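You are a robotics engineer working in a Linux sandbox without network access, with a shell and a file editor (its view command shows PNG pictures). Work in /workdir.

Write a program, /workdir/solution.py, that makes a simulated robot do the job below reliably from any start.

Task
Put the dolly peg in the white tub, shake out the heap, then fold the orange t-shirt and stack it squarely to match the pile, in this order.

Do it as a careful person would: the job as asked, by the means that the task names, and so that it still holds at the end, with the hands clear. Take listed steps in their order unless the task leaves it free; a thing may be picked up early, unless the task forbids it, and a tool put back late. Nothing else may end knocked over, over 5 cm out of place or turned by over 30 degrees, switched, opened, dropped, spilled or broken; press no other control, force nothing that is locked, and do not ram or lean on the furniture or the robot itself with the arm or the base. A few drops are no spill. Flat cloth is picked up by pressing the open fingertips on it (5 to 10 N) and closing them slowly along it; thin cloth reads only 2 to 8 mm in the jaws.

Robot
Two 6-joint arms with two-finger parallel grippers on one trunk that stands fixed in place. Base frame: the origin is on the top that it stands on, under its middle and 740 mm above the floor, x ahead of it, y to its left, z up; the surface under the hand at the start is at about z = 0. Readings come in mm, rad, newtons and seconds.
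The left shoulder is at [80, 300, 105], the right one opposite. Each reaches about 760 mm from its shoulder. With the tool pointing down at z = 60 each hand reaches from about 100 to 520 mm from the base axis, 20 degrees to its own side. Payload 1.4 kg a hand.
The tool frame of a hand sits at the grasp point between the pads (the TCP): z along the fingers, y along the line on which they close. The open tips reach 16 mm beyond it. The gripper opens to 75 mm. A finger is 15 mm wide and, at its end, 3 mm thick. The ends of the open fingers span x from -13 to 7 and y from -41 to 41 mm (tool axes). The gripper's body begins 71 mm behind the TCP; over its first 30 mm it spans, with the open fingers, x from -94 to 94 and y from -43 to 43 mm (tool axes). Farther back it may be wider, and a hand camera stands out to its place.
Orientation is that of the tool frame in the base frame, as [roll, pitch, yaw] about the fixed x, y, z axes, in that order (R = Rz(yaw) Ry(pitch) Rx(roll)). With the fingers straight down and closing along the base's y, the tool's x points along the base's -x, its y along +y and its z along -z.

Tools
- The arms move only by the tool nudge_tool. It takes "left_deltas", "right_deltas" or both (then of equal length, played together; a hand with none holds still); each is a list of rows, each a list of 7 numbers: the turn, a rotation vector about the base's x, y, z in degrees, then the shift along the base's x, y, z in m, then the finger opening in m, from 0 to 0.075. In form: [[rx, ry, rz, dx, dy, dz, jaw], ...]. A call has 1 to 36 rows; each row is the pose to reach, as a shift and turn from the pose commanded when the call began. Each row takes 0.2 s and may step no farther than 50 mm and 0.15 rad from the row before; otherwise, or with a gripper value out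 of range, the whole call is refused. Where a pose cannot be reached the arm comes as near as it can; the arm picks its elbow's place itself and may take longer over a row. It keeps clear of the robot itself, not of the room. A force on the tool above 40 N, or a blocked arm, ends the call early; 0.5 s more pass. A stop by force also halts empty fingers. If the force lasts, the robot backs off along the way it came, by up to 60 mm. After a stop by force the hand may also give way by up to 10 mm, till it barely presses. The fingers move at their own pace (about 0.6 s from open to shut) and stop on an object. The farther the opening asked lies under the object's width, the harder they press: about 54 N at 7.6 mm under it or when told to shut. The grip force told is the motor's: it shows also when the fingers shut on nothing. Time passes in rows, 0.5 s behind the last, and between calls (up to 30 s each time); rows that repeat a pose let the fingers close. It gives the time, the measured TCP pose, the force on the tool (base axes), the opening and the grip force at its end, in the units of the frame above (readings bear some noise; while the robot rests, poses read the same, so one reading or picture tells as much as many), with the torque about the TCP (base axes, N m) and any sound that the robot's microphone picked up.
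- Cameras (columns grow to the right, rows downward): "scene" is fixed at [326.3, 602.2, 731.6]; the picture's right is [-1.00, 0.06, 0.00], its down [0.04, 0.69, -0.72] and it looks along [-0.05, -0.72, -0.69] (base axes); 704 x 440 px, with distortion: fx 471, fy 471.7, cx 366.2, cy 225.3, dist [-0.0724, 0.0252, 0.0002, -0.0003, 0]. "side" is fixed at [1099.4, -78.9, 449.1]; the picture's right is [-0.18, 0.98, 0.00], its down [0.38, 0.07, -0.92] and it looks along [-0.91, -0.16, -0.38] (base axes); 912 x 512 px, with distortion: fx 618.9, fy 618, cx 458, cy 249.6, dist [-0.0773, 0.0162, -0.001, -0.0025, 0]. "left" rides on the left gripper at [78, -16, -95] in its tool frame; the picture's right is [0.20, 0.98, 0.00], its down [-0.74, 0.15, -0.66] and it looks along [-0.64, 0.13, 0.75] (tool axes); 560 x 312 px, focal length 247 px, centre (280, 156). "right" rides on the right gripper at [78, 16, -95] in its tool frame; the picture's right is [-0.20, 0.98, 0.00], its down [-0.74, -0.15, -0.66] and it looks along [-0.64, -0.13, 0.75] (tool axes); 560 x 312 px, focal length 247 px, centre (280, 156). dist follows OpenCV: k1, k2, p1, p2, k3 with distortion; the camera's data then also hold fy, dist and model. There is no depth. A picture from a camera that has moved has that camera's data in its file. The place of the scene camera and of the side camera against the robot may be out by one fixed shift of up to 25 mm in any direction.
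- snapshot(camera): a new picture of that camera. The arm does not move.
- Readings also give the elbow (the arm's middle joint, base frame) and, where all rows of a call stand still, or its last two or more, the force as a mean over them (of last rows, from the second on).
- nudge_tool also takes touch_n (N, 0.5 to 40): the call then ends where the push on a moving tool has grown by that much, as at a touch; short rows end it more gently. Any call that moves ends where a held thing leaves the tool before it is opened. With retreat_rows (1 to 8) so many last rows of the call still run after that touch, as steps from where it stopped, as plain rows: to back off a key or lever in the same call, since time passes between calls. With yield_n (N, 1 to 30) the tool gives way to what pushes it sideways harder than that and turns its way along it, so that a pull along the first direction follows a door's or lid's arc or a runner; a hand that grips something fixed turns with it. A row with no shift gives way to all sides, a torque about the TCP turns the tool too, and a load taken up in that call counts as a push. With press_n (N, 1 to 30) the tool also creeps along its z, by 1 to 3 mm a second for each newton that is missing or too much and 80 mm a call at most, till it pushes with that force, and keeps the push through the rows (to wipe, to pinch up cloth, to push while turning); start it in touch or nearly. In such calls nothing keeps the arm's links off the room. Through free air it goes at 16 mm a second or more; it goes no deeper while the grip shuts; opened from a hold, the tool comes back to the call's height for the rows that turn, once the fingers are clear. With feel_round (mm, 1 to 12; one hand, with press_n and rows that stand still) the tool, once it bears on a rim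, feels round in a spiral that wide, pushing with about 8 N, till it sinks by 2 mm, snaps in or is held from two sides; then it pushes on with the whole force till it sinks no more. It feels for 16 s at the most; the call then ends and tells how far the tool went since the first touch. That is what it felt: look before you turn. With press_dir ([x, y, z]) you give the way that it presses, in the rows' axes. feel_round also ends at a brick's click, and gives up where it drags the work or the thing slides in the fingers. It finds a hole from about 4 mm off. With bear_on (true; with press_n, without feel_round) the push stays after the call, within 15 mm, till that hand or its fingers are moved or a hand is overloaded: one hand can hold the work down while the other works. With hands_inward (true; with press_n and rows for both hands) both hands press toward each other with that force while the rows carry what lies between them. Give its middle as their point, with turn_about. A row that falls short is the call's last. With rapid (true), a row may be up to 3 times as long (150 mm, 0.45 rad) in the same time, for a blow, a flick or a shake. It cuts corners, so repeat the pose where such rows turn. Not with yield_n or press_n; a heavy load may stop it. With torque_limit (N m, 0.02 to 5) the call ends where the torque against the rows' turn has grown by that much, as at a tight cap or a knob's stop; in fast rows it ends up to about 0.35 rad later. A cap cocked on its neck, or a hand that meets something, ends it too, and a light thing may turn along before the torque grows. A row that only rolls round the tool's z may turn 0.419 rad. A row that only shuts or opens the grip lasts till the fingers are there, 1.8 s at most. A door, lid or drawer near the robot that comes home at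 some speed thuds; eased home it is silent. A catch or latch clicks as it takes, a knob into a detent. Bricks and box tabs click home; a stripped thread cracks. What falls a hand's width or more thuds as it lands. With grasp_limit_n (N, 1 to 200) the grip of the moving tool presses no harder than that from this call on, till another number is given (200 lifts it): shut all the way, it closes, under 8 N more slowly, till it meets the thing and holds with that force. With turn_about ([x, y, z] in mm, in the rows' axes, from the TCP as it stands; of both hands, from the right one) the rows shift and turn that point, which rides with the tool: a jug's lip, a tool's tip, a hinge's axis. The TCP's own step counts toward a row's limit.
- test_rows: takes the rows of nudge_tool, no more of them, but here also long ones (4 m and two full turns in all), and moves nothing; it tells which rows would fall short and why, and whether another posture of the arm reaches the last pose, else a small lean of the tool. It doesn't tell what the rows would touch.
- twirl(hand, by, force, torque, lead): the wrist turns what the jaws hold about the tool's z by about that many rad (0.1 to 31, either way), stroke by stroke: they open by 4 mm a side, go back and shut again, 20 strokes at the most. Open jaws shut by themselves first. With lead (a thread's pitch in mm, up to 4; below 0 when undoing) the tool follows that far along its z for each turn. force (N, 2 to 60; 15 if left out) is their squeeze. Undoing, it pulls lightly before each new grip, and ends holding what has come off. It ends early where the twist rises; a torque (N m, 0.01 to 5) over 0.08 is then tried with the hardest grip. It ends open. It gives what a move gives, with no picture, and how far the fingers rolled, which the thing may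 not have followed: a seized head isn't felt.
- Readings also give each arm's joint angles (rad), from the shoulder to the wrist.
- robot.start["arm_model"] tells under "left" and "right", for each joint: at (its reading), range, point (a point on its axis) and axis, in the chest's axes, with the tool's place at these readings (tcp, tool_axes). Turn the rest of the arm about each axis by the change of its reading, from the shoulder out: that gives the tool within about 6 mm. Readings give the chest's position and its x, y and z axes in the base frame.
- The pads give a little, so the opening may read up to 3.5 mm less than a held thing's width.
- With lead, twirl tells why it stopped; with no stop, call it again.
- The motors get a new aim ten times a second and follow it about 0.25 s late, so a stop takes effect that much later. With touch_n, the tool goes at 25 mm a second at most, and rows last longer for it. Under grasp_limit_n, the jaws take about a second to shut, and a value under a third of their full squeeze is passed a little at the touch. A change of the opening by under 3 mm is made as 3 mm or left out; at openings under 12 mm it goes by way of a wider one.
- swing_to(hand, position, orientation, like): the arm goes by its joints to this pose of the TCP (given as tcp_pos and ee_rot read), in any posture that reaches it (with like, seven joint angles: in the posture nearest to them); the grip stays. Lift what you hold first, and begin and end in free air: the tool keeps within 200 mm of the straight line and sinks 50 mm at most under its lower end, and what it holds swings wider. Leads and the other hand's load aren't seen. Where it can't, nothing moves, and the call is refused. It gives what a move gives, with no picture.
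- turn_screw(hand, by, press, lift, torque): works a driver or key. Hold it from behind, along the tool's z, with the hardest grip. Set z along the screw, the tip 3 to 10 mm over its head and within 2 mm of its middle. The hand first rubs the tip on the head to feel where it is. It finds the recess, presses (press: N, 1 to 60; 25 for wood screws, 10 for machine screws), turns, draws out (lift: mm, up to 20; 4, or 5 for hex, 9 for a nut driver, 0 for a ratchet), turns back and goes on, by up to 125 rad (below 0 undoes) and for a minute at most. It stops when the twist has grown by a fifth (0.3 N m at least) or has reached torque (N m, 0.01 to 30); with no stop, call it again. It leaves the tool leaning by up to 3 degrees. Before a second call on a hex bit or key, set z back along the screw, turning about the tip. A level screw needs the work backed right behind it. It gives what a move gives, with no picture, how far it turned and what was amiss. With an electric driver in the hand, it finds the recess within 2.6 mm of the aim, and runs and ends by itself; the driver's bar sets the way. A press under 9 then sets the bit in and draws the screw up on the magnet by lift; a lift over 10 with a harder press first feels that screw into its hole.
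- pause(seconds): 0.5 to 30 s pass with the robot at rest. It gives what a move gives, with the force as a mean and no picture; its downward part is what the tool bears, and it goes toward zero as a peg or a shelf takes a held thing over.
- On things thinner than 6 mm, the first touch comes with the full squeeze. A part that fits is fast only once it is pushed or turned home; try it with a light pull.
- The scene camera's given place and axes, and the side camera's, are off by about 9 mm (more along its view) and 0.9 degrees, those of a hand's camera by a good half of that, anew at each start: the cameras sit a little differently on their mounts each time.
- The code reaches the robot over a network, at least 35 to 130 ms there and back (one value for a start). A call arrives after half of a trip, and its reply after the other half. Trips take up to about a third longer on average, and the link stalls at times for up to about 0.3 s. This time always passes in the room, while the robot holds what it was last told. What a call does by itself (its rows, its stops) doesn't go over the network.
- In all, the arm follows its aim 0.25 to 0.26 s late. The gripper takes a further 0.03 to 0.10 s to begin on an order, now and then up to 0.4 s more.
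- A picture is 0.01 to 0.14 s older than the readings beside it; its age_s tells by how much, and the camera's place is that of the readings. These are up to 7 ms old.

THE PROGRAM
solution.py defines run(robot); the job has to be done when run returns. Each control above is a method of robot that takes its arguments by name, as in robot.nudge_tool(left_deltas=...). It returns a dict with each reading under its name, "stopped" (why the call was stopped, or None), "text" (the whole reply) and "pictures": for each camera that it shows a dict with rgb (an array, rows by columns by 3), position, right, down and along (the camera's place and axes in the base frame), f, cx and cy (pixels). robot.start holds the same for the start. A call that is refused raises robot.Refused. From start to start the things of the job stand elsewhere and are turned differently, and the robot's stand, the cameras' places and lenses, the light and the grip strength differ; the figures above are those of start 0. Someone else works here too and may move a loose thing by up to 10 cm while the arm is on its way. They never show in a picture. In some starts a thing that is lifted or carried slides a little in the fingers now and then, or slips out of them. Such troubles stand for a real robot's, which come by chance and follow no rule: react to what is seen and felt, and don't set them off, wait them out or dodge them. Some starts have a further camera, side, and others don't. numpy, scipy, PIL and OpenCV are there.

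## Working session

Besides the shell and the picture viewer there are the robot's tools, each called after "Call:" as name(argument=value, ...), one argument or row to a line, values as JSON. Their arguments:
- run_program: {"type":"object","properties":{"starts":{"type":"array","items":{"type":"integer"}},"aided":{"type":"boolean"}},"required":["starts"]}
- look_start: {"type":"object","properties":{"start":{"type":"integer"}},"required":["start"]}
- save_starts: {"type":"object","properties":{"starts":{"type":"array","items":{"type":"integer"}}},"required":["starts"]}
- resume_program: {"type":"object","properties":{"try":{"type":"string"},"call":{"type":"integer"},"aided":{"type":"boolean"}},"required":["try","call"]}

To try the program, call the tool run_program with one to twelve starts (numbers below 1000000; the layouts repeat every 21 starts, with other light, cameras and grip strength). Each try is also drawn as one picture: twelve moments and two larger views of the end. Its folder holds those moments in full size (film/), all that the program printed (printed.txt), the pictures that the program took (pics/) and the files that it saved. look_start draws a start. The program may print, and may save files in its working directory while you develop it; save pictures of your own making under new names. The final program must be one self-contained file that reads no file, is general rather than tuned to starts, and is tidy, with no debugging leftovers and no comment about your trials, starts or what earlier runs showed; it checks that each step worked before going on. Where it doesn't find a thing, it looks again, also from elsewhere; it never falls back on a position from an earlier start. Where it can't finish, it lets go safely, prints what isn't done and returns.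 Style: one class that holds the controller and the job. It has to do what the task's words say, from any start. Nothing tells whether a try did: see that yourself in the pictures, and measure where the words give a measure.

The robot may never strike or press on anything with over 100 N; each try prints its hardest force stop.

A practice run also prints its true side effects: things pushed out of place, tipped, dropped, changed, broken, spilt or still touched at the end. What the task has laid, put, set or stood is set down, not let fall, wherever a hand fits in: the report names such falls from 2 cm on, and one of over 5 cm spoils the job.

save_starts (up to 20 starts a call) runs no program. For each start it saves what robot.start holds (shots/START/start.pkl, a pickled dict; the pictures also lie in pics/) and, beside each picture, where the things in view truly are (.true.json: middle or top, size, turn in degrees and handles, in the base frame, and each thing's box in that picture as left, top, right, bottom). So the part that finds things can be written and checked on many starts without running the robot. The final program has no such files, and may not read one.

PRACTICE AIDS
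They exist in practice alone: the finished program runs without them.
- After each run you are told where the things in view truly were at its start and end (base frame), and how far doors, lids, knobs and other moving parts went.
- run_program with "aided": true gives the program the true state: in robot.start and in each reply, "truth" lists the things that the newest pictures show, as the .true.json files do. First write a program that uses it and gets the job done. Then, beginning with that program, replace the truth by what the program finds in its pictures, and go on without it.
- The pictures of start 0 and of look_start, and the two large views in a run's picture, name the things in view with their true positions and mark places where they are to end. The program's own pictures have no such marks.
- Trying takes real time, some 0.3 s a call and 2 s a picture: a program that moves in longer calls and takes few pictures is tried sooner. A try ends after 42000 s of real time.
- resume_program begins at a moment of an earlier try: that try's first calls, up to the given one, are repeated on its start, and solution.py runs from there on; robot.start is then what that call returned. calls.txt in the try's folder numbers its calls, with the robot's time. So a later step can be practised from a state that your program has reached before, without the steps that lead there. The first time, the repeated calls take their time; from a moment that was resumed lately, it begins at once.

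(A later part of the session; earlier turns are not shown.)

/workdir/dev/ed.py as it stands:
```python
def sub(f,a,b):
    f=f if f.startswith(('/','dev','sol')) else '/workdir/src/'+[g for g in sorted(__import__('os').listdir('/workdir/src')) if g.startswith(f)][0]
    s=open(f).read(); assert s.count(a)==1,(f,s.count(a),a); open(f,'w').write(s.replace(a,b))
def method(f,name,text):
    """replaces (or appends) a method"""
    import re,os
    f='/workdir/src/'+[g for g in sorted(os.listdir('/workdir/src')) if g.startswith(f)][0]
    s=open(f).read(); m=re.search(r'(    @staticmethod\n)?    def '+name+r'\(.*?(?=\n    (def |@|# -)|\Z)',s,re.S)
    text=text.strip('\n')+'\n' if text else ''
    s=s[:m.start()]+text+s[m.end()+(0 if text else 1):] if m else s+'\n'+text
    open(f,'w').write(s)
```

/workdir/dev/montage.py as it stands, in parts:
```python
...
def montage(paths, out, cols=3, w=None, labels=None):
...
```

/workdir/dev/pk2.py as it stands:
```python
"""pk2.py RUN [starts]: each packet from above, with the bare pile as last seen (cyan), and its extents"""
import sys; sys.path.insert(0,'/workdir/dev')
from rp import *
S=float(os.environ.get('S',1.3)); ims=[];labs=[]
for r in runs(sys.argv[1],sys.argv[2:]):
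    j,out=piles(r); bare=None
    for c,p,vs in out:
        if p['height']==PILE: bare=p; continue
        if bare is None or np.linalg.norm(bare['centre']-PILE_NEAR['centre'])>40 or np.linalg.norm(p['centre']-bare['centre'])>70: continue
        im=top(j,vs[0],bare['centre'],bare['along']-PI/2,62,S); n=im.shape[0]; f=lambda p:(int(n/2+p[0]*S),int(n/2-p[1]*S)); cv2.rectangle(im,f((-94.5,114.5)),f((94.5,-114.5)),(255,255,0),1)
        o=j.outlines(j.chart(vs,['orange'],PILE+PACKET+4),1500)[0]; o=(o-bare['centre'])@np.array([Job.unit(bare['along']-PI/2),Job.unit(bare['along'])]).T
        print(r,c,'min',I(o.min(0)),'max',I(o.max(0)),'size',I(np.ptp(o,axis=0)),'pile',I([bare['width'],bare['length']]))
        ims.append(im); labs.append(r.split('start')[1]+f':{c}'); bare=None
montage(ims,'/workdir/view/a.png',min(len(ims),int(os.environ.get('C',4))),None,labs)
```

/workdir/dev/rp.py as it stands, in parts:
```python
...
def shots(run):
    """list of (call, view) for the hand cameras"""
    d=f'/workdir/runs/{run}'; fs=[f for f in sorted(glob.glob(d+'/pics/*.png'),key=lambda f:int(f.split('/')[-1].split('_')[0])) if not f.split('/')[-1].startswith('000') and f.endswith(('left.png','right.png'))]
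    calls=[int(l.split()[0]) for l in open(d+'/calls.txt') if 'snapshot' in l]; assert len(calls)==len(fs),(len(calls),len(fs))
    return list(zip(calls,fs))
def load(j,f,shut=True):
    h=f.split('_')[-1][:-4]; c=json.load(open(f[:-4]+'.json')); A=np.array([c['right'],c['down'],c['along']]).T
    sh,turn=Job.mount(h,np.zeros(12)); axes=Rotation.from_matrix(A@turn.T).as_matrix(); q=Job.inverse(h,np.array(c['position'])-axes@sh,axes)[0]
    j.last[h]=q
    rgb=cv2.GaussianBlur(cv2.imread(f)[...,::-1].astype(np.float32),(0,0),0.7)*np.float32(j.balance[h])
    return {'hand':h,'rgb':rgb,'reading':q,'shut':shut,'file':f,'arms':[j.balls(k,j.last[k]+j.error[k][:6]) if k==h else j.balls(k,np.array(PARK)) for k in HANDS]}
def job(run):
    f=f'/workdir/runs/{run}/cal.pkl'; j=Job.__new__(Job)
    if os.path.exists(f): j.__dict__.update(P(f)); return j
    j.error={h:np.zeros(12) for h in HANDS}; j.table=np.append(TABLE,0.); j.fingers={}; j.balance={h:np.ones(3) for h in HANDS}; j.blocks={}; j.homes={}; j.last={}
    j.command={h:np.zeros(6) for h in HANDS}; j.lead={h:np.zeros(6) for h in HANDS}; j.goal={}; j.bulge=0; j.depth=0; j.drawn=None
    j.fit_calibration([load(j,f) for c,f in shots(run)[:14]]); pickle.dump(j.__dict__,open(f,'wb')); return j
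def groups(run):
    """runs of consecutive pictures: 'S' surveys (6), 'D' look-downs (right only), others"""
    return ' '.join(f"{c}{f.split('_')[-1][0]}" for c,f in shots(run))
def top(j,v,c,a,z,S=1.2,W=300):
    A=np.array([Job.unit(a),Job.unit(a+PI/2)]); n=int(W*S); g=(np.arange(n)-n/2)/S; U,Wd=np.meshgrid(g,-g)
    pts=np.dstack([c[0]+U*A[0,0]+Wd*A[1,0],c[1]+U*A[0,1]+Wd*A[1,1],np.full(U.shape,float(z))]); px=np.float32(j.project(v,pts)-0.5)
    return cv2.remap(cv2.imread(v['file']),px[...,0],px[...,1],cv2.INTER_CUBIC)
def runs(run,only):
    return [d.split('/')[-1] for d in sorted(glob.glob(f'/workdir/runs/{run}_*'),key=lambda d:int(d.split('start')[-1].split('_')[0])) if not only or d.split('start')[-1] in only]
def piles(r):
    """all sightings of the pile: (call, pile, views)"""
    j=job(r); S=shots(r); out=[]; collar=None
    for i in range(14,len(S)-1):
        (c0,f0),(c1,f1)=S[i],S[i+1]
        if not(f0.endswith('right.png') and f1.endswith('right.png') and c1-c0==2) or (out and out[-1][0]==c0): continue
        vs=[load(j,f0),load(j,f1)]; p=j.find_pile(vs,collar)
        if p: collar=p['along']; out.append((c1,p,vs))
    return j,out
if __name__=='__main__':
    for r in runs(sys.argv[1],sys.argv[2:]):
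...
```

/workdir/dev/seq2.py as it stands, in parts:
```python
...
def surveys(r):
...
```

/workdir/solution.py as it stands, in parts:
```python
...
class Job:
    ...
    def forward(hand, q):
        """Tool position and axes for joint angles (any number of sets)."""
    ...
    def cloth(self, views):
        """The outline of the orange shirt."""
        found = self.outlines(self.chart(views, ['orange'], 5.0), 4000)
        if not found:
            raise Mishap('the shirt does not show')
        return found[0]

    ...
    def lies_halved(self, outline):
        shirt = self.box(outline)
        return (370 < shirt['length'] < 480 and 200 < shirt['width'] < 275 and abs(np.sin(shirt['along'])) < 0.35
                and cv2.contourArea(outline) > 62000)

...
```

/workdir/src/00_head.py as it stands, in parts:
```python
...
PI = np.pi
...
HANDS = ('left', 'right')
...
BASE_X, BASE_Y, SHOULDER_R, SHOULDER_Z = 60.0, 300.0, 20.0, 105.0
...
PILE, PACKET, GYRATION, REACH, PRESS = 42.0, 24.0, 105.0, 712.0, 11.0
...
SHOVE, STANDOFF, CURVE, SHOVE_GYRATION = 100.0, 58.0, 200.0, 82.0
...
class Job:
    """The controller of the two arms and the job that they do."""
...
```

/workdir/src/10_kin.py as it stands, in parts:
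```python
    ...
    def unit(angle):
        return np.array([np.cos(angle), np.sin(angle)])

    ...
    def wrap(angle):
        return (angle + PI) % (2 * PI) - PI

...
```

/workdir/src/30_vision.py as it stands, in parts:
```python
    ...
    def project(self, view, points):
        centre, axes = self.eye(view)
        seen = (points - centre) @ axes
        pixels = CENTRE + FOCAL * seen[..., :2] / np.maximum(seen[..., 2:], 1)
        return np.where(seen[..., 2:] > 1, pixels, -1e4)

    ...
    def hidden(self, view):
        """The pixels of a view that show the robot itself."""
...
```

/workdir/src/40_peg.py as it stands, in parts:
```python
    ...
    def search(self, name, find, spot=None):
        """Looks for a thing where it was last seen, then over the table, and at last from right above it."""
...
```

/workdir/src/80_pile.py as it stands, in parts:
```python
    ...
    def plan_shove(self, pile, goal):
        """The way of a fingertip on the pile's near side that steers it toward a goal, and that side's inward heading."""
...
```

View /workdir/view/a.png

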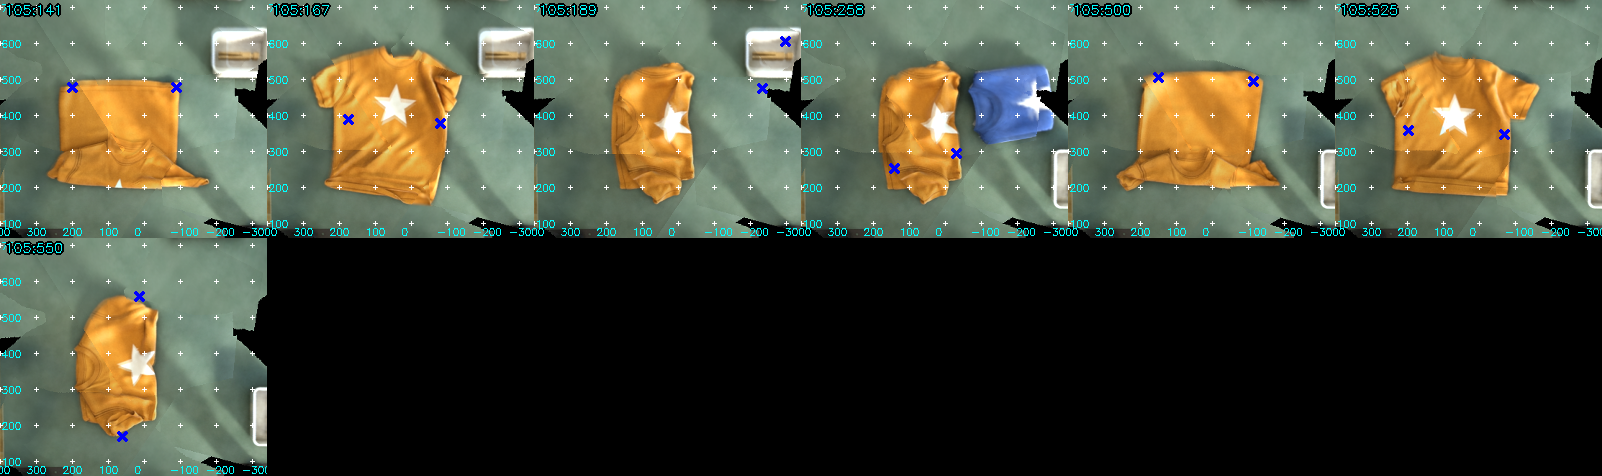

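```bash
cd /workdir; cat > dev/sh.py <<'EOF'
"""planned and seen effect of each shove"""
import sys; sys.path.insert(0,'/workdir/dev')
from rp import *
import re
def plan(j,pile,goal):
    way,inward=j.plan_shove(pile,goal); twist=2*j.wrap(inward+PI/2-pile['along'])
    aside=(way[3]-pile['centre'])@j.unit(pile['along']); hand=HANDS[int(np.linalg.norm(way[-1]-[BASE_X,BASE_Y])>690)]
    length=abs(twist/aside*SHOVE_GYRATION**2) if abs(aside)>1e-6 else 100
    return twist,aside,length,hand,inward,way
def row(j,r,a,b,home,loaded):
    tw,aside,L,hand,inw,way=plan(j,a,home); d=b['centre']-a['centre']; act=j.wrap(b['along']-a['along']); m=a['along']+act/2-PI/2
    return dict(r=r,hand=hand,at=a['centre'],head=a['along']-PI/2,L=L,aside=aside,tw=tw,act=act,fwd=d@j.unit(m),lat=d@j.unit(m+PI/2),loaded=loaded,way=way,a=a,b=b)
rows=[]
for r in runs('059',[]):
    j,out=piles(r); out=[(c,p) for c,p,v in out]; home=[p for c,p in out if c<90 and p['height']==PILE][-1]
    seq=[]; bare=None; bulge=0
    for i,(c,p) in enumerate(out):
        if c<110 or p['centre'][1]>-100: continue
        if i+1<len(out) and out[i+1][0]-c<=5: continue
        if p['height']==PILE: bare=p; bulge=0
        elif seq and seq[-1]['height']==PILE and np.linalg.norm(p['centre']-bare['centre'])<30:
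            bulge=complex(*(p['centre']-bare['centre']))*np.exp(-1j*bare['along'])
        b=bulge*np.exp(1j*p['along']); seq.append({**p,'centre':p['centre']-[b.real,b.imag]})
    for a,b in zip(seq,seq[1:]):
        if b['centre'][0]-a['centre'][0]>25: rows.append(row(j,r,a,b,home,a['height']>PILE))
for d in sorted(glob.glob('/workdir/runs/05[78]_*')):
    r=d.split('/')[-1]; t=open(d+'/log.txt').read(); m=re.search(r'HOME (\S+) (\S+) (\S+)',t)
    if not m: continue
    mk=lambda m:{'centre':np.array(eval(m[0]),float),'along':np.radians(float(m[1])),'length':eval(m[2])[0],'width':eval(m[2])[1]}
    home=mk(m.groups()); seq=[mk(x) for x in re.findall(r'STROKE shove pile (\S+) (\S+) (\S+)',t)]
    for a,b in zip(seq,seq[1:]):
        if b['centre'][0]-a['centre'][0]>25: rows.append(row(j,r,a,b,home,r.startswith('057')))
pickle.dump(rows,open('/tmp/rows.pkl','wb'))
for x in rows:
    print(x['r'][2:3]+x['r'][9:],x['hand'][0],'*' if x['loaded'] else ' ',I(x['at']),'%4.0f | L %3.0f aside %3.0f tw %3.0f | act %3.0f fwd %3.0f lat %3.0f'%(np.degrees(x['head']),x['L'],x['aside'],np.degrees(x['tw']),np.degrees(x['act']),x['fwd'],x['lat']))
EOF
python3 dev/sh.py
```

```text
9100 l * (444,-177)    6 | L  85 aside  17 tw -13 | act -32 fwd  82 lat  11
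9100 r * (526,-181)  -27 | L  86 aside -23 tw  17 | act   5 fwd  96 lat  -2
9100 r * (613,-221)  -21 | L  86 aside -34 tw  25 | act  30 fwd  81 lat  -4
9100 r * (693,-234)    9 | L  89 aside   7 tw  -5 | act  -5 fwd  90 lat  -1
9101 l * (424,-177)   13 | L  81 aside  34 tw -23 | act -33 fwd  64 lat   3
9101 l * (488,-177)  -20 | L  87 aside   3 tw  -2 | act  -5 fwd  78 lat  -6
9101 r * (558,-213)  -25 | L  93 aside -31 tw  24 | act  32 fwd  84 lat  -3
9101 r * (641,-229)    7 | L  99 aside -12 tw  10 | act  13 fwd  95 lat  -4
9102 l * (432,-173)   11 | L  85 aside  22 tw -16 | act -28 fwd  68 lat  -3
9102 l * (499,-180)  -17 | L  91 aside -16 tw  12 | act  17 fwd  84 lat  -2
9102 r * (582,-195)    0 | L  94 aside  -2 tw   2 | act   6 fwd  91 lat   4
9102 r * (673,-187)    6 | L  97 aside  -7 tw   5 | act   7 fwd  95 lat  -7
9103 l * (438,-178)    0 | L  82 aside  13 tw  -9 | act -23 fwd  71 lat  -1
9103 l * (508,-193)  -23 | L  86 aside -20 tw  15 | act  15 fwd  85 lat  -6
9103 r * (588,-221)   -8 | L  86 aside -11 tw   8 | act   9 fwd  82 lat   3
9103 r * (670,-222)    2 | L  91 aside  12 tw  -9 | act  -5 fwd  90 lat  -3
9104 l * (436,-179)    9 | L  92 aside  34 tw -26 | act -38 fwd  81 lat   7
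9104 l * (517,-186)  -29 | L  97 aside -11 tw   9 | act  -2 fwd 100 lat   3
9104 r * (606,-233)  -31 | L 108 aside -34 tw  31 | act  25 fwd 108 lat  -8
9104 r * (706,-274)   -6 | L  61 aside -34 tw  18 | act  24 fwd  72 lat   6
9105 l   (427,-177)    8 | L  97 aside   6 tw  -5 | act -16 fwd 104 lat  -1
9105 r   (532,-178)   -8 | L  95 aside -15 tw  12 | act  16 fwd  89 lat  -3
9105 r   (621,-181)    8 | L  98 aside   5 tw  -4 | act   2 fwd  94 lat   1
9105 r   (713,-166)    9 | L  52 aside  34 tw -15 | act -15 fwd  50 lat   2
9105 r   (763,-163)   -6 | L  53 aside  -5 tw   2 | act   3 fwd  52 lat   1
9106 l * (424,-178)    5 | L  85 aside  27 tw -20 | act -32 fwd  70 lat  -3
9106 l * (492,-194)  -27 | L  92 aside -22 tw  18 | act  20 fwd  85 lat   0
9106 r * (573,-219)   -7 | L  95 aside -15 tw  12 | act   7 fwd  97 lat   6
9106 r * (671,-220)    0 | L  94 aside -34 tw  27 | act  33 fwd  95 lat   1
9107 l   (442,-184)    8 | L  85 aside  34 tw -24 | act -35 fwd  91 lat   6
9107 l   (533,-193)  -27 | L  83 aside  -4 tw   2 | act  -6 fwd  92 lat  -3
9107 r   (611,-242)  -33 | L  87 aside -34 tw  25 | act  29 fwd  80 lat  -4
9107 r   (686,-272)   -4 | L  91 aside -34 tw  26 | act  28 fwd  89 lat  -3
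9107 l * (449,-180)    4 | L  83 aside  34 tw -24 | act -37 fwd  84 lat   5
9107 r * (532,-196)  -33 | L  83 aside -16 tw  12 | act   9 fwd  75 lat   5
9107 r * (600,-228)  -24 | L  86 aside -26 tw  19 | act  19 fwd  78 lat   4
9107 r * (676,-243)   -5 | L  93 aside -28 tw  22 | act  25 fwd  83 lat  -4
9108 l   (423,-182)    8 | L  82 aside  16 tw -11 | act -22 fwd  85 lat   3
9108 l   (508,-183)  -14 | L  82 aside  -9 tw   7 | act   3 fwd  88 lat  -3
9108 r   (593,-205)  -11 | L  82 aside -24 tw  17 | act  19 fwd  78 lat  -0
9108 r   (671,-208)    8 | L  83 aside -15 tw  11 | act  12 fwd  82 lat  -1
9108 r   (751,-189)   20 | L  84 aside -17 tw  12 | act  14 fwd  82 lat  -2
9108 l * (427,-177)    4 | L  81 aside  12 tw  -9 | act -26 fwd  98 lat   1
9108 r * (524,-192)  -22 | L  79 aside -24 tw  16 | act  18 fwd  68 lat  -2
9108 r * (590,-210)   -4 | L  82 aside -16 tw  11 | act  17 fwd  71 lat   2
9108 r * (661,-203)   13 | L  87 aside   1 tw  -1 | act   1 fwd  79 lat  -1
9108 r * (738,-186)   13 | L  95 aside -21 tw  17 | act  17 fwd  87 lat  -1
9109 l * (443,-173)    8 | L  86 aside  25 tw -19 | act -26 fwd  81 lat   4
9109 l * (524,-176)  -17 | L  88 aside  -5 tw   4 | act  -5 fwd  90 lat   1
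9109 r * (609,-205)  -22 | L  90 aside -34 tw  26 | act  27 fwd  91 lat   4
9109 r * (699,-215)    5 | L  87 aside -24 tw  18 | act  17 fwd  93 lat   1
9110 l * (429,-178)   -8 | L  94 aside  -5 tw   4 | act -11 fwd  94 lat   9
9110 r * (523,-191)  -18 | L  95 aside -23 tw  19 | act  13 fwd  89 lat   3
9110 r * (610,-207)   -5 | L  98 aside -17 tw  14 | act  14 fwd  91 lat   9
9110 r * (701,-196)    8 | L  53 aside  24 tw -11 | act -13 fwd  48 lat   4
9110 r * (749,-190)   -4 | L  58 aside  -4 tw   2 | act   1 fwd  53 lat   1
9111 l * (428,-174)    4 | L  89 aside  -1 tw   1 | act -17 fwd 102 lat  -1
9111 r * (530,-184)  -13 | L  86 aside -34 tw  25 | act  26 fwd  77 lat   1
9111 r * (607,-183)   13 | L  90 aside  -4 tw   3 | act   2 fwd  84 lat  -0
9111 r * (688,-163)   15 | L  96 aside   6 tw  -5 | act  -4 fwd  91 lat  -2
743 l * (425,-175)    5 | L  84 aside  27 tw -19 | act -32 fwd  60 lat   9
743 l * (486,-178)  -27 | L  93 aside -17 tw  14 | act  20 fwd  72 lat  -3
743 r * (554,-202)   -7 | L  68 aside  -1 tw   1 | act  -4 fwd  52 lat   4
743 r * (606,-206)  -11 | L  76 aside -25 tw  16 | act  16 fwd  63 lat  -6
744 l * (434,-173)   11 | L  88 aside  34 tw -25 | act -36 fwd  94 lat   6
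744 l * (528,-178)  -25 | L  86 aside   7 tw  -5 | act -18 fwd  88 lat   2
744 r * (602,-226)  -43 | L  97 aside -34 tw  28 | act  31 fwd  88 lat  -2
745 l * (425,-176)    1 | L  82 aside   9 tw  -7 | act -18 fwd  78 lat   2
745 l * (502,-185)  -17 | L  84 aside -15 tw  11 | act   4 fwd  84 lat  -0
745 r * (583,-207)  -13 | L  85 aside -28 tw  20 | act  22 fwd  72 lat   2
745 r * (655,-208)    9 | L  91 aside -11 tw   8 | act   5 fwd  81 lat  -6
745 r * (736,-198)   14 | L  51 aside -34 tw  15 | act  18 fwd  42 lat  -5
746 l * (433,-177)   14 | L  90 aside  33 tw -25 | act -37 fwd  68 lat   0
746 l * (501,-182)  -23 | L  98 aside -13 tw  11 | act  10 fwd  83 lat   3
746 r * (581,-205)  -13 | L  69 aside -14 tw   8 | act   9 fwd  49 lat   0
746 r * (630,-212)   -4 | L  79 aside -10 tw   6 | act   6 fwd  67 lat   3
748 l * (422,-181)    0 | L  90 aside  -6 tw   4 | act  -5 fwd  92 lat  -2
748 r * (514,-187)   -5 | L  90 aside -21 tw  16 | act  15 fwd  79 lat   2
748 r * (593,-182)   10 | L  95 aside  -6 tw   5 | act   3 fwd  84 lat   8
748 r * (674,-157)   13 | L  53 aside  15 tw  -7 | act  -6 fwd  43 lat   3
749 l * (427,-178)    6 | L  79 aside  18 tw -12 | act -23 fwd  56 lat   2
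749 l * (483,-181)  -17 | L  87 aside -13 tw  10 | act   8 fwd  70 lat  -0
749 r * (551,-197)   -9 | L  96 aside -15 tw  12 | act  15 fwd  80 lat   1
749 r * (631,-198)    6 | L  56 aside   3 tw  -1 | act   0 fwd  36 lat  -2
749 r * (667,-196)    6 | L  75 aside -17 tw  11 | act   9 fwd  59 lat   1
750 l * (436,-177)   12 | L  90 aside  34 tw -26 | act -36 fwd  74 lat   7
750 l * (510,-178)  -24 | L  95 aside  -6 tw   5 | act -11 fwd  87 lat   6
750 r * (589,-216)  -35 | L 108 aside -34 tw  31 | act  28 fwd  97 lat   2
750 r * (680,-249)   -7 | L  60 aside -34 tw  17 | act  16 fwd  48 lat   3
750 r * (728,-245)    9 | L  69 aside -34 tw  20 | act  21 fwd  55 lat  -0
755 l * (428,-179)    8 | L  82 aside  34 tw -23 | act -28 fwd  54 lat  -3
755 l * (481,-188)  -20 | L  90 aside  16 tw -12 | act -12 fwd  71 lat  -3
755 r * (543,-222)  -32 | L 100 aside -14 tw  12 | act  14 fwd  93 lat  -7
755 r * (624,-268)  -18 | L  55 aside -28 tw  13 | act  16 fwd  43 lat  -1
756 l * (439,-174)   10 | L  85 aside  27 tw -20 | act -29 fwd  57 lat  -5
756 l * (495,-183)  -19 | L  94 aside  -9 tw   7 | act   6 fwd  78 lat  -5
756 r * (569,-209)  -13 | L  68 aside -13 tw   7 | act  11 fwd  61 lat  -0
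756 r * (629,-217)   -2 | L  72 aside   1 tw  -0 | act   0 fwd  70 lat  -3
758 l * (426,-179)   -7 | L  88 aside   1 tw  -1 | act -16 fwd  83 lat   8
758 r * (508,-193)  -23 | L  91 aside -23 tw  18 | act  12 fwd  97 lat  -2
758 r * (600,-223)  -11 | L  89 aside -26 tw  20 | act  25 fwd  80 lat   7
761 l * (441,-178)   -5 | L  80 aside   6 tw  -4 | act -16 fwd  62 lat   4
761 l * (502,-188)  -21 | L  87 aside -16 tw  12 | act   7 fwd  75 lat  -2
761 r * (573,-213)  -14 | L  93 aside -19 tw  15 | act  15 fwd  82 lat  -2
761 r * (654,-224)    1 | L  53 aside   4 tw  -2 | act   1 fwd  38 lat   1
762 l * (443,-175)   17 | L  90 aside  34 tw -26 | act -34 fwd  64 lat  -2
762 l * (507,-177)  -17 | L  99 aside   8 tw  -6 | act -14 fwd  82 lat  -1
762 r * (582,-211)  -31 | L  76 aside -34 tw  22 | act  26 fwd  68 lat  -4
762 r * (645,-236)   -5 | L  77 aside -31 tw  20 | act  22 fwd  68 lat   1
871 l   (441,-178)   13 | L  89 aside  34 tw -25 | act -35 fwd  87 lat   6
871 l   (528,-179)  -22 | L  90 aside   2 tw  -2 | act -12 fwd  91 lat   1
871 r   (609,-221)  -34 | L 100 aside -34 tw  29 | act  32 fwd 100 lat   1
872 l   (430,-179)  -12 | L  88 aside -27 tw  20 | act  21 fwd  80 lat  -7
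872 l   (510,-188)    9 | L  91 aside  -8 tw   6 | act   2 fwd  85 lat   0
872 r   (594,-173)   11 | L  94 aside   1 tw  -1 | act   1 fwd  90 lat   2
873 l   (425,-178)    6 | L  78 aside  19 tw -12 | act -21 fwd  60 lat   4
873 l   (485,-179)  -15 | L  84 aside  -9 tw   6 | act   4 fwd  71 lat  -1
873 r   (554,-196)  -11 | L  90 aside -15 tw  12 | act  11 fwd  89 lat  -3
874 l   (428,-177)   13 | L  89 aside  34 tw -25 | act -33 fwd  81 lat   1
874 l   (509,-181)  -20 | L  92 aside   8 tw  -6 | act -11 fwd  87 lat   1
874 r   (588,-218)  -31 | L  98 aside -34 tw  28 | act  31 fwd 103 lat  -7
875 l   (424,-175)   15 | L  85 aside  24 tw -18 | act -28 fwd  98 lat   5
875 l   (522,-168)  -13 | L  81 aside  -8 tw   6 | act   8 fwd  96 lat  -9
875 r   (615,-192)   -5 | L  74 aside -20 tw  13 | act  21 fwd  80 lat  -5
882 l   (437,-176)    0 | L  82 aside  13 tw  -9 | act -18 fwd  76 lat   2
882 l   (512,-186)  -18 | L  84 aside -10 tw   7 | act   5 fwd  82 lat  -4
882 r   (590,-212)  -13 | L  85 aside -16 tw  11 | act  13 fwd  85 lat  -3
```

```bash
cd /workdir; cat > dev/shsim.py <<'EOF'
import sys,json; sys.path.insert(0,'/workdir/dev')
from base import *
homes={}
for f in glob.glob('/workdir/shots/*/**/*.true.json',recursive=True):
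    k=int(f.split('/')[3])%21; T=json.load(open(f)); T=T if isinstance(T,list) else T.get('things',T)
    for t in T:
        if 'blue' in t['name'] and 'folded' in t['name']: homes[k]=(*t['centre'][:2],t['yaw'])
u=Job.unit
def plan(c,a,g,ga,W,R,later):
    rest=g-c; count=int(np.linalg.norm(rest)/SHOVE)+1
    def m(x):
        tw=x[0]*x[1:]/CURVE; h=a+tw.cumsum()-tw/2
        return np.r_[x[0]*u(h).sum(1)-rest,W*Job.wrap(a+tw.sum()-ga),R*x[1:]]
    lim=np.r_[1,np.full(count-1,later)]
    b=np.r_[8,-lim],np.r_[1.1*SHOVE,lim]
    return least_squares(m,np.mean(b,0),bounds=b).x[:2]
def sim(home,rng,W,R,later,bias):
    g=np.array(home[:2]); ga=np.radians(home[2]); c=np.array([432,-177.])+rng.normal(0,[8,3]); a=np.radians(0.3*home[2]+2+rng.normal(0,4)); off=rng.normal(0,5)
    for n in range(13):
        oc=c+rng.normal(0,3,2)+off*u(a+PI/2); oa=a+rng.normal(0,0.025)
        if (g-oc)@u(oa)<max(14,4*n-8): break
        L,s=plan(oc,oa,g,ga,W,R,later); left=np.linalg.norm(oc+(L-86)*u(oa)-[60,300])<690
        Lr=max(L+rng.normal(-3,9),0); tw=Lr*s/CURVE*1.05+Lr/85*(np.radians(rng.normal(0,4.5 if left else 3.2)+(((-11 if n==0 else -4)+bias) if left else 0))-0.5*off*85/82**2)
        c=c+Lr*u(a+tw/2)+rng.normal(0,3.5)*u(a+tw/2+PI/2); a+=tw
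    return np.linalg.norm(c-g),abs(np.degrees(a-ga)),n
if __name__=='__main__':
    print(sorted((v[2],v[0],v[1]) for v in homes.values()))
    for P_ in eval(sys.argv[1]):
        rng=np.random.default_rng(0); o=np.array([sim(h,rng,*P_) for h in homes.values() for _ in range(25)])
        print(P_,'dist mean %.1f p99 %.0f >30: %.3f | angle mean %.1f p99 %.0f >20: %.3f | strokes %.1f'%(o[:,0].mean(),np.percentile(o[:,0],99),(o[:,0]>30).mean(),o[:,1].mean(),np.percentile(o[:,1],99),(o[:,1]>20).mean(),o[:,2].mean()))
EOF
time python3 dev/shsim.py "[(75,5,1,0),(75,5,1,8),(75,5,0.7,8),(45,5,1,8),(45,5,0.7,8),(60,10,1,8),(60,10,0.7,8),(30,5,1,8)]"
```

```text
[(-19.0, 774.0, -156.0), (-17.0, 770.0, -155.0), (-7.0, 756.0, -229.0), (-5.0, 807.0, -180.0), (-3.0, 765.0, -226.0), (-3.0, 797.0, -202.0), (5.0, 763.0, -157.0), (7.0, 734.0, -267.0), (8.0, 730.0, -194.0), (8.0, 776.0, -214.0), (11.0, 762.0, -174.0), (14.0, 770.0, -180.0), (17.0, 745.0, -189.0), (20.0, 748.0, -221.0), (20.0, 763.0, -242.0), (20.0, 777.0, -206.0), (27.0, 770.0, -216.0), (28.0, 761.0, -186.0), (28.0, 777.0, -220.0), (30.0, 812.0, -163.0), (35.0, 800.0, -194.0)]
(75, 5, 1, 0) dist mean 14.2 p99 49 >30: 0.061 | angle mean 3.9 p99 13 >20: 0.000 | strokes 4.4
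(75, 5, 1, 8) dist mean 13.0 p99 34 >30: 0.023 | angle mean 4.5 p99 17 >20: 0.002 | strokes 4.4
(75, 5, 0.7, 8) dist mean 13.5 p99 35 >30: 0.027 | angle mean 4.8 p99 16 >20: 0.002 | strokes 4.4
(45, 5, 1, 8) dist mean 12.2 p99 32 >30: 0.017 | angle mean 5.8 p99 20 >20: 0.011 | strokes 4.4
(45, 5, 0.7, 8) dist mean 12.0 p99 32 >30: 0.017 | angle mean 6.2 p99 21 >20: 0.021 | strokes 4.4
(60, 10, 1, 8) dist mean 12.7 p99 33 >30: 0.021 | angle mean 5.9 p99 21 >20: 0.013 | strokes 4.4
(60, 10, 0.7, 8) dist mean 12.8 p99 35 >30: 0.029 | angle mean 5.7 p99 18 >20: 0.006 | strokes 4.3
(30, 5, 1, 8) dist mean 11.4 p99 29 >30: 0.008 | angle mean 8.1 p99 23 >20: 0.030 | strokes 4.4
real	0m39.332s
user	0m38.871s
sys	0m0.066s
```

```bash
cd /workdir; cat > /tmp/e.py <<'EOF'
import sys; sys.path.insert(0,'/workdir/dev')
from ed import *
sub('dev/pk2.py',"im=top(j,vs[0],bare['centre'],bare['along']-PI/2,62,S);","im=both(j,vs,bare['centre'],bare['along']-PI/2,62,S);")
sub('dev/rp.py',"def runs(run,only):","""def both(j,vs,c,a,z,S=1.2,W=300):
    A=np.array([Job.unit(a),Job.unit(a+PI/2)]); n=int(W*S); g=(np.arange(n)-n/2)/S; U,Wd=np.meshgrid(g,-g)
    pts=np.dstack([c[0]+U*A[0,0]+Wd*A[1,0],c[1]+U*A[0,1]+Wd*A[1,1],np.full(U.shape,float(z))]); out=np.zeros((n,n,3),np.uint8)
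    for v in vs[::-1]:
        px=np.float32(j.project(v,pts)-0.5); ok=cv2.remap(np.uint8(~j.hidden(v)),px[...,0],px[...,1],cv2.INTER_NEAREST)>0; ok=cv2.erode(np.uint8(ok),np.ones((5,5)))>0
        out[ok]=cv2.remap(cv2.imread(v['file']),px[...,0],px[...,1],cv2.INTER_CUBIC)[ok]
    return out
def runs(run,only):""")
EOF
python3 /tmp/e.py; S=1.05 C=5 python3 dev/pk2.py 059 > /dev/null
```

```text
(no output)
```

View /workdir/view/a.png

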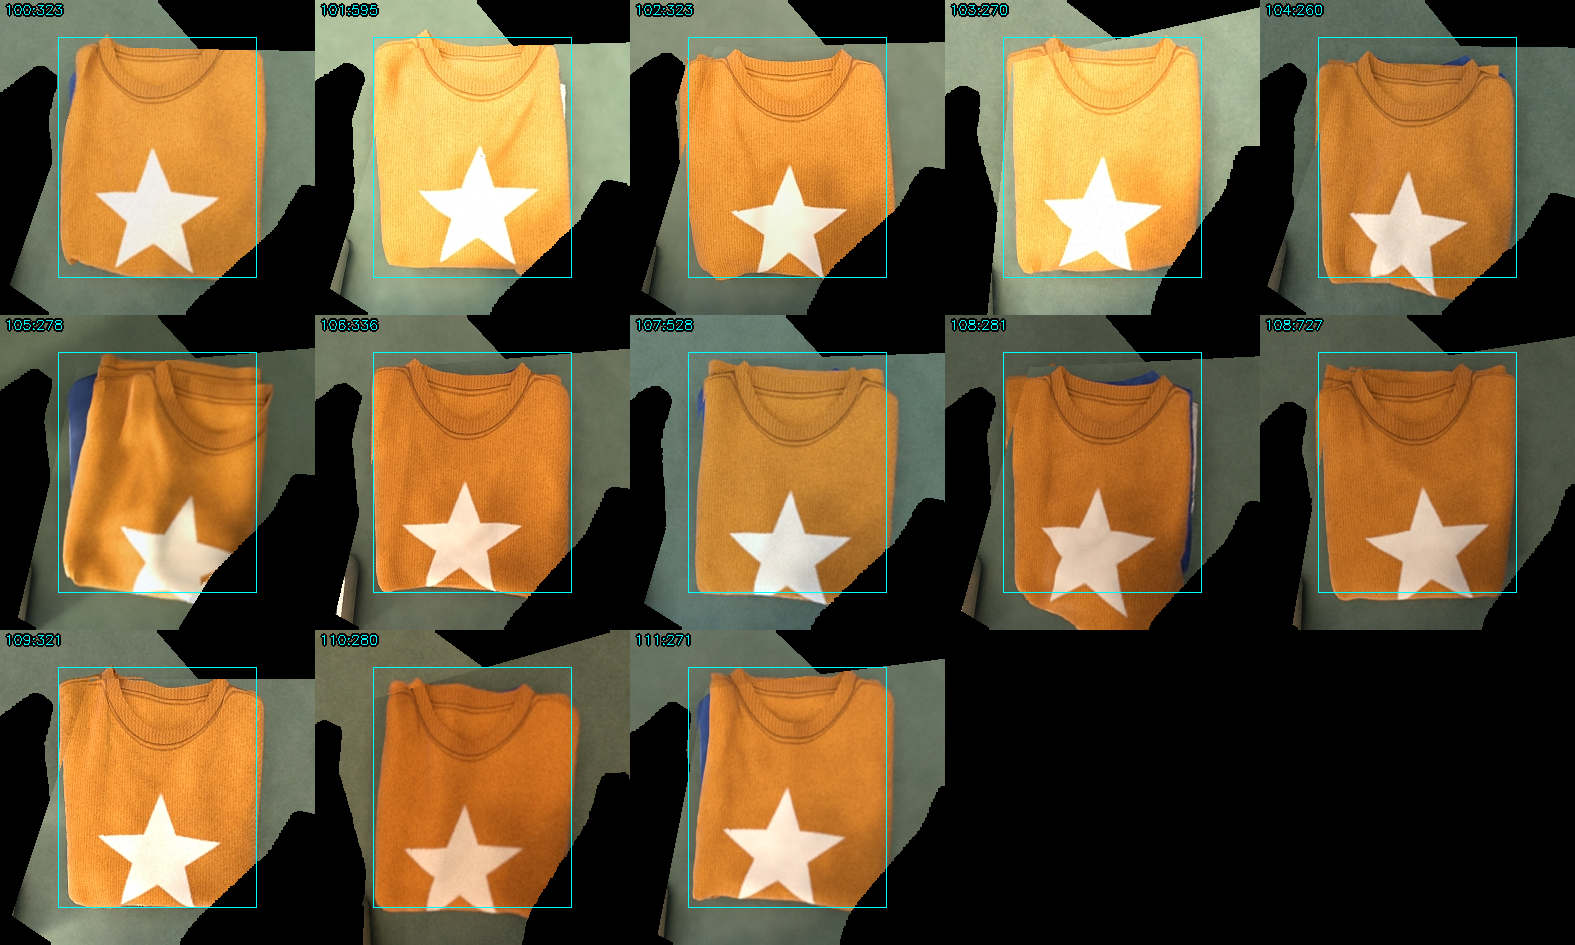

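```bash
cd /workdir; cat > dev/ends.py <<'EOF'
"""ends.py RUN [starts]: crops of the last film frame round the orange shirt"""
import sys; sys.path.insert(0,'/workdir/dev')
from rp import *
ims=[];labs=[]; H=int(os.environ.get('H',300))
for r in runs(sys.argv[1],sys.argv[2:]):
    d='/workdir/runs/'+r; im=cv2.imread(sorted(glob.glob(d+'/film/*.png'))[-1]); p=json.load(open(d+'/pics/000_scene.json')); k=im.shape[1]/cv2.imread(d+'/pics/000_scene.png').shape[1]
    j,out=piles(r); c=[q for _,q,_ in out if q['centre'][0]>650][-1]['centre']
    e=np.append(c,45)-p['position']; z=e@p['along']; c=(k*float(p['cx']+p['f']*(e@p['right'])/z),k*float(p['cy']+p['f']*(e@p['down'])/z)); w=int(k*190*p['f']/z)
    ims.append(cv2.resize(cv2.getRectSubPix(im,(2*w,int(1.6*w)),c),(int(H*1.25),H),interpolation=cv2.INTER_CUBIC)); labs.append(r.split('start')[1])
montage(ims,'/workdir/view/a.png',min(len(ims),int(os.environ.get('C',4))),None,labs)
EOF
cat >> dev/rp.py <<'EOF'
EOF
python3 - <<'EOF'
import sys; sys.path.insert(0,'/workdir/dev')
from ed import *
sub('dev/rp.py','''    j=job(r); S=shots(r); out=[]; collar=None
''','''    j=job(r); S=shots(r); out=[]; collar=None; cache=f'/workdir/runs/{r}/piles.pkl'
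    if os.path.exists(cache): return j,[(c,p,[load(j,f) for f in fs]) for c,p,fs in P(cache)]
''')
sub('dev/rp.py','''    return j,out
if''','''    pickle.dump([(c,p,[v['file'] for v in vs]) for c,p,vs in out],open(cache,'wb'))
    return j,out
if''')
EOF
python3 dev/ends.py 059
```

```text
(no output)
```

View /workdir/view/a.png

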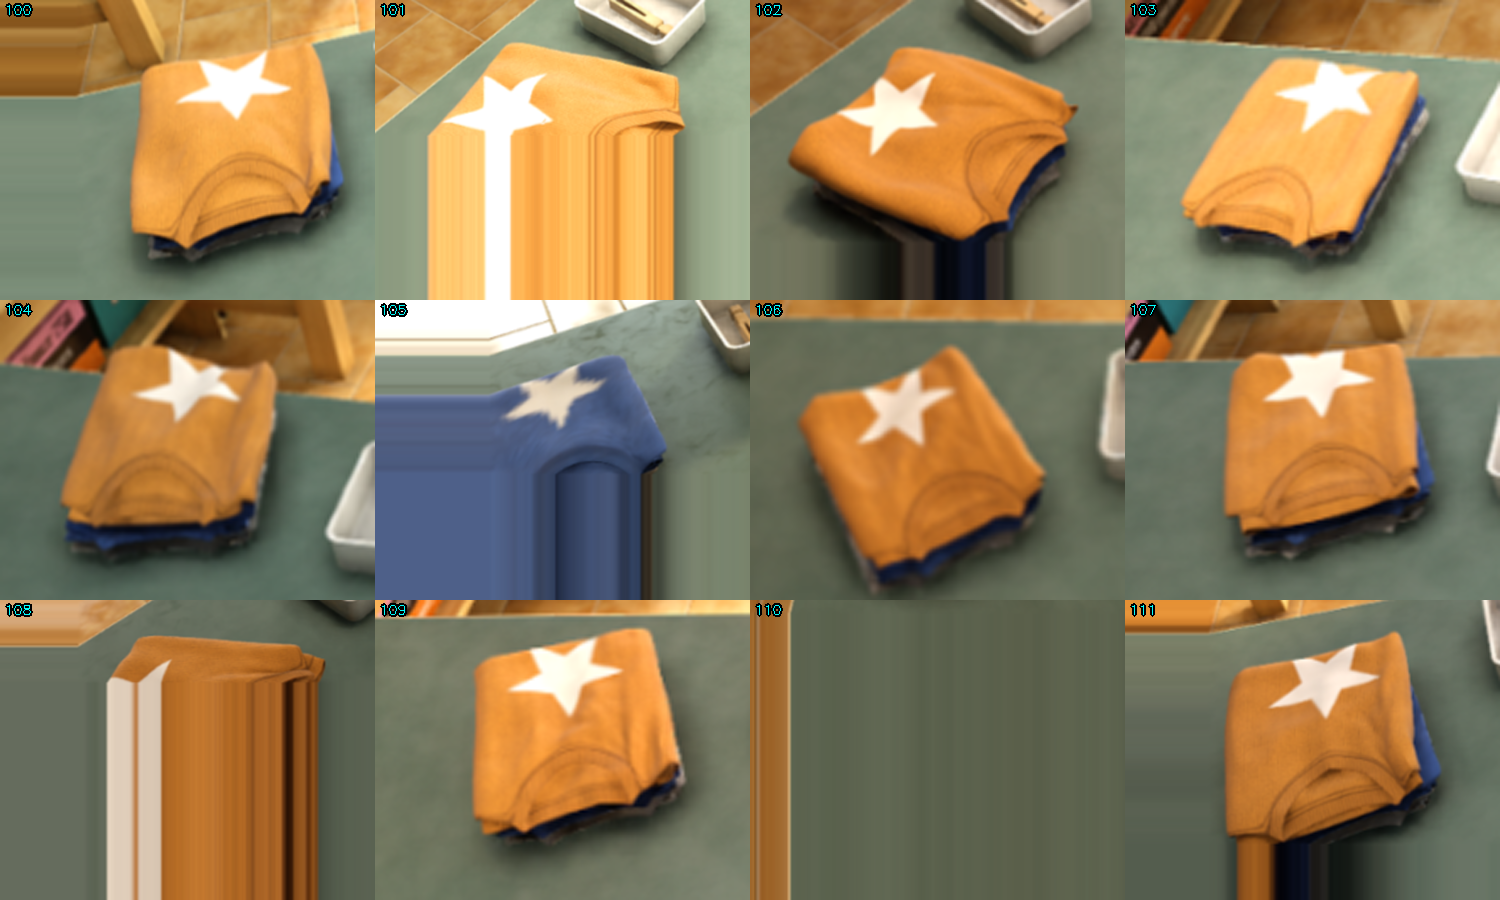

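```bash
cd /workdir; S=0.45 python3 dev/seq2.py 059_start101 059_start108 059_start106 | cut -c10-
```

```text
101 88 area 29 (244,173,40)   (321,-153)
101 136 area 105 (468,322,86)   (496,172) (469,-122)
101 163 area 131 (458,430,78)   (238,152) (194,-119)
101 190 area 79 (373,281,174)   (474,-84) (183,-30)
101 217 area 32 (308,154,90)   (391,262) (441,56)
101 250 area 99 (386,317,94)   (223,169) (233,-124)
101 281 area 101 (411,318,99)   (412,197) (199,-132)
101 314 area 66 (486,223,92)   (404,16) (279,-214)
101 347 area 76 (387,269,82)   (228,195) (377,-146)
101 382 area 91 (508,289,93)   (464,76) (225,-236)
101 414 area 107 (506,321,86)   (499,155) (482,-128)
101 441 area 132 (472,419,93)   (185,170) (199,-115)
101 468 area 88 (392,298,0)   (485,-94) (220,-90)
101 494 area 140 (464,437,88) flat  (373,182) (369,-100)
101 516 area 76 (423,233,2)  halved (579,-314) (453,-249)
101 575 area 75 (421,233,1)  halved (271,134) (273,-41)
108 92 area 30 (249,171,40)   (346,-134)
108 143 area 100 (420,317,82)   (492,170) (447,-120)
108 170 area 133 (465,413,85) flat  (361,181) (369,-90)
108 192 area 72 (431,234,0)  halved (607,-281) (472,-220)
108 261 area 72 (429,231,1)  halved (292,142) (297,-36)
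108 421 area 48 (379,208,77)   (347,227) (289,-107)
108 455 area 92 (479,276,89)   (448,17) (225,-206)
108 486 area 110 (449,348,92)   (241,221) (495,-154)
108 519 area 85 (516,286,95)   (219,256) (445,-55)
108 550 area 97 (432,329,91)   (473,158) (494,-116)
108 576 area 133 (429,423,88)   (196,204) (183,-82)
108 603 area 85 (408,302,176)   (505,-105) (271,-89)
108 628 area 130 (421,398,8) flat  (348,204) (373,-70)
108 650 area 67 (394,227,2)  halved (335,-420) (754,-185)
108 707 area 67 (394,227,2)  halved (274,141) (282,-41)
106 88 area 29 (244,172,39)   (322,-155)
106 136 area 108 (500,324,91)   (487,170) (497,-125)
106 157 area 108 (500,325,92)   (486,165) (494,-132)
106 183 area 130 (436,415,89)   (198,202) (190,-93)
106 210 area 83 (402,276,174)   (511,-80) (234,-55)
106 235 area 135 (426,420,94) flat  (316,248) (379,-29)
106 257 area 72 (423,227,2)  halved (576,-321) (451,-256)
106 316 area 72 (425,229,2)  halved (274,137) (281,-45)
```

View /workdir/view/a.png

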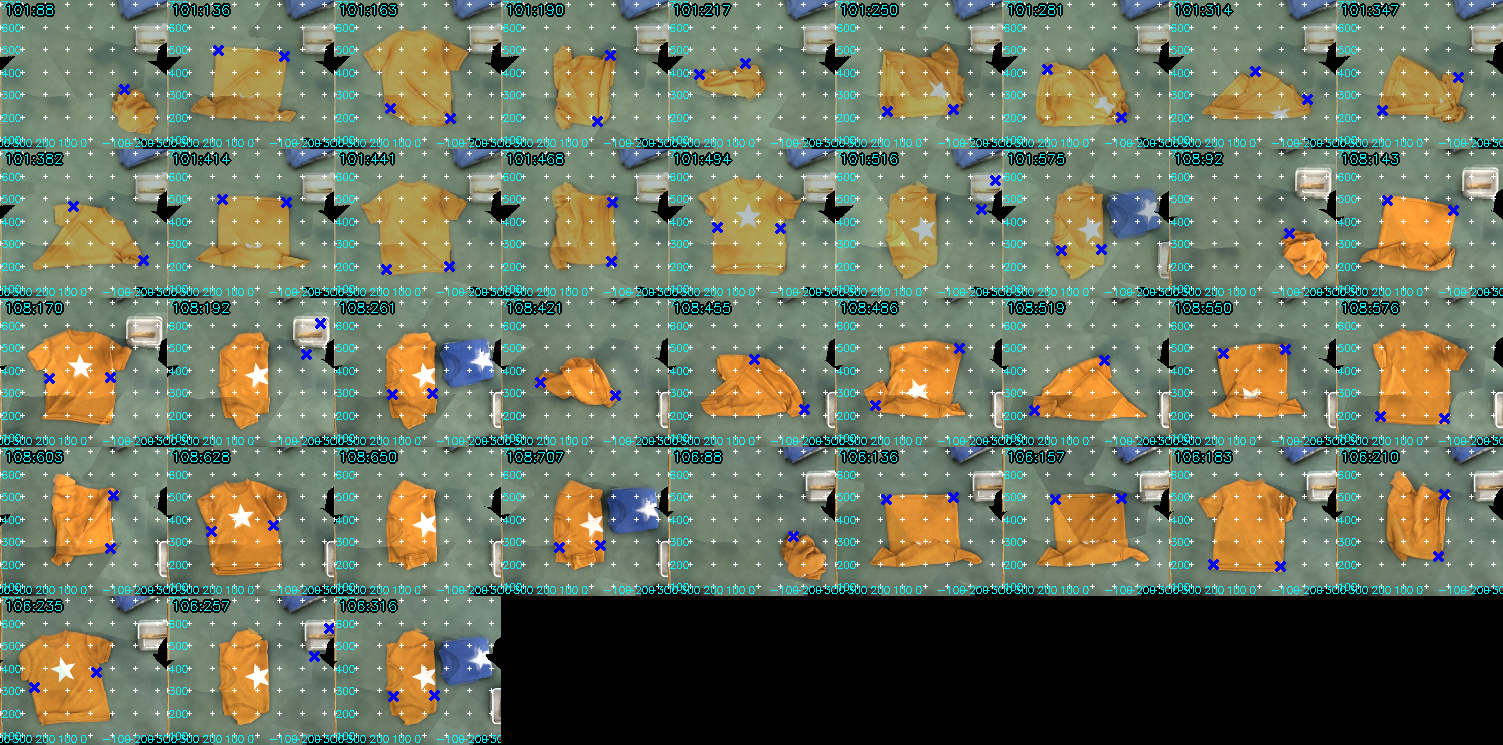

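```bash
cd /workdir; ls -l --time-style=full-iso runs/059_start1{03,08}/film.png runs/059_start103/solution.py | cut -c24-; python3 - <<'EOF'
import sys; sys.path.insert(0,'/workdir/dev')
from seq2 import *
ims=[];labs=[]
for r in runs('059',['108','100','102','104','107','110']):
    j,out=surveys(r)
    for c,vs,nxt in out:
        if len(nxt)==2 and nxt[0]['hand']=='left' and j.lies_halved(j.cloth(vs)):
            p=j.forward('left',nxt[0]['reading']+j.error['left'][:6])[0]
            if p[0]>350: continue
            ims.append(cv2.imread(nxt[0]['file'])[:230,60:500]); labs.append(f'{r[9:]}:{c}')
montage(ims,'/workdir/view/a.png',3,None,labs)
EOF
```

```text
t 1780534 1970-01-01 00:00:00.000000000 +0000 runs/059_start103/film.png
t   75693 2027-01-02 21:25:37.311486934 +0000 runs/059_start103/solution.py
t 1795463 1970-01-01 00:00:00.000000000 +0000 runs/059_start108/film.png
```

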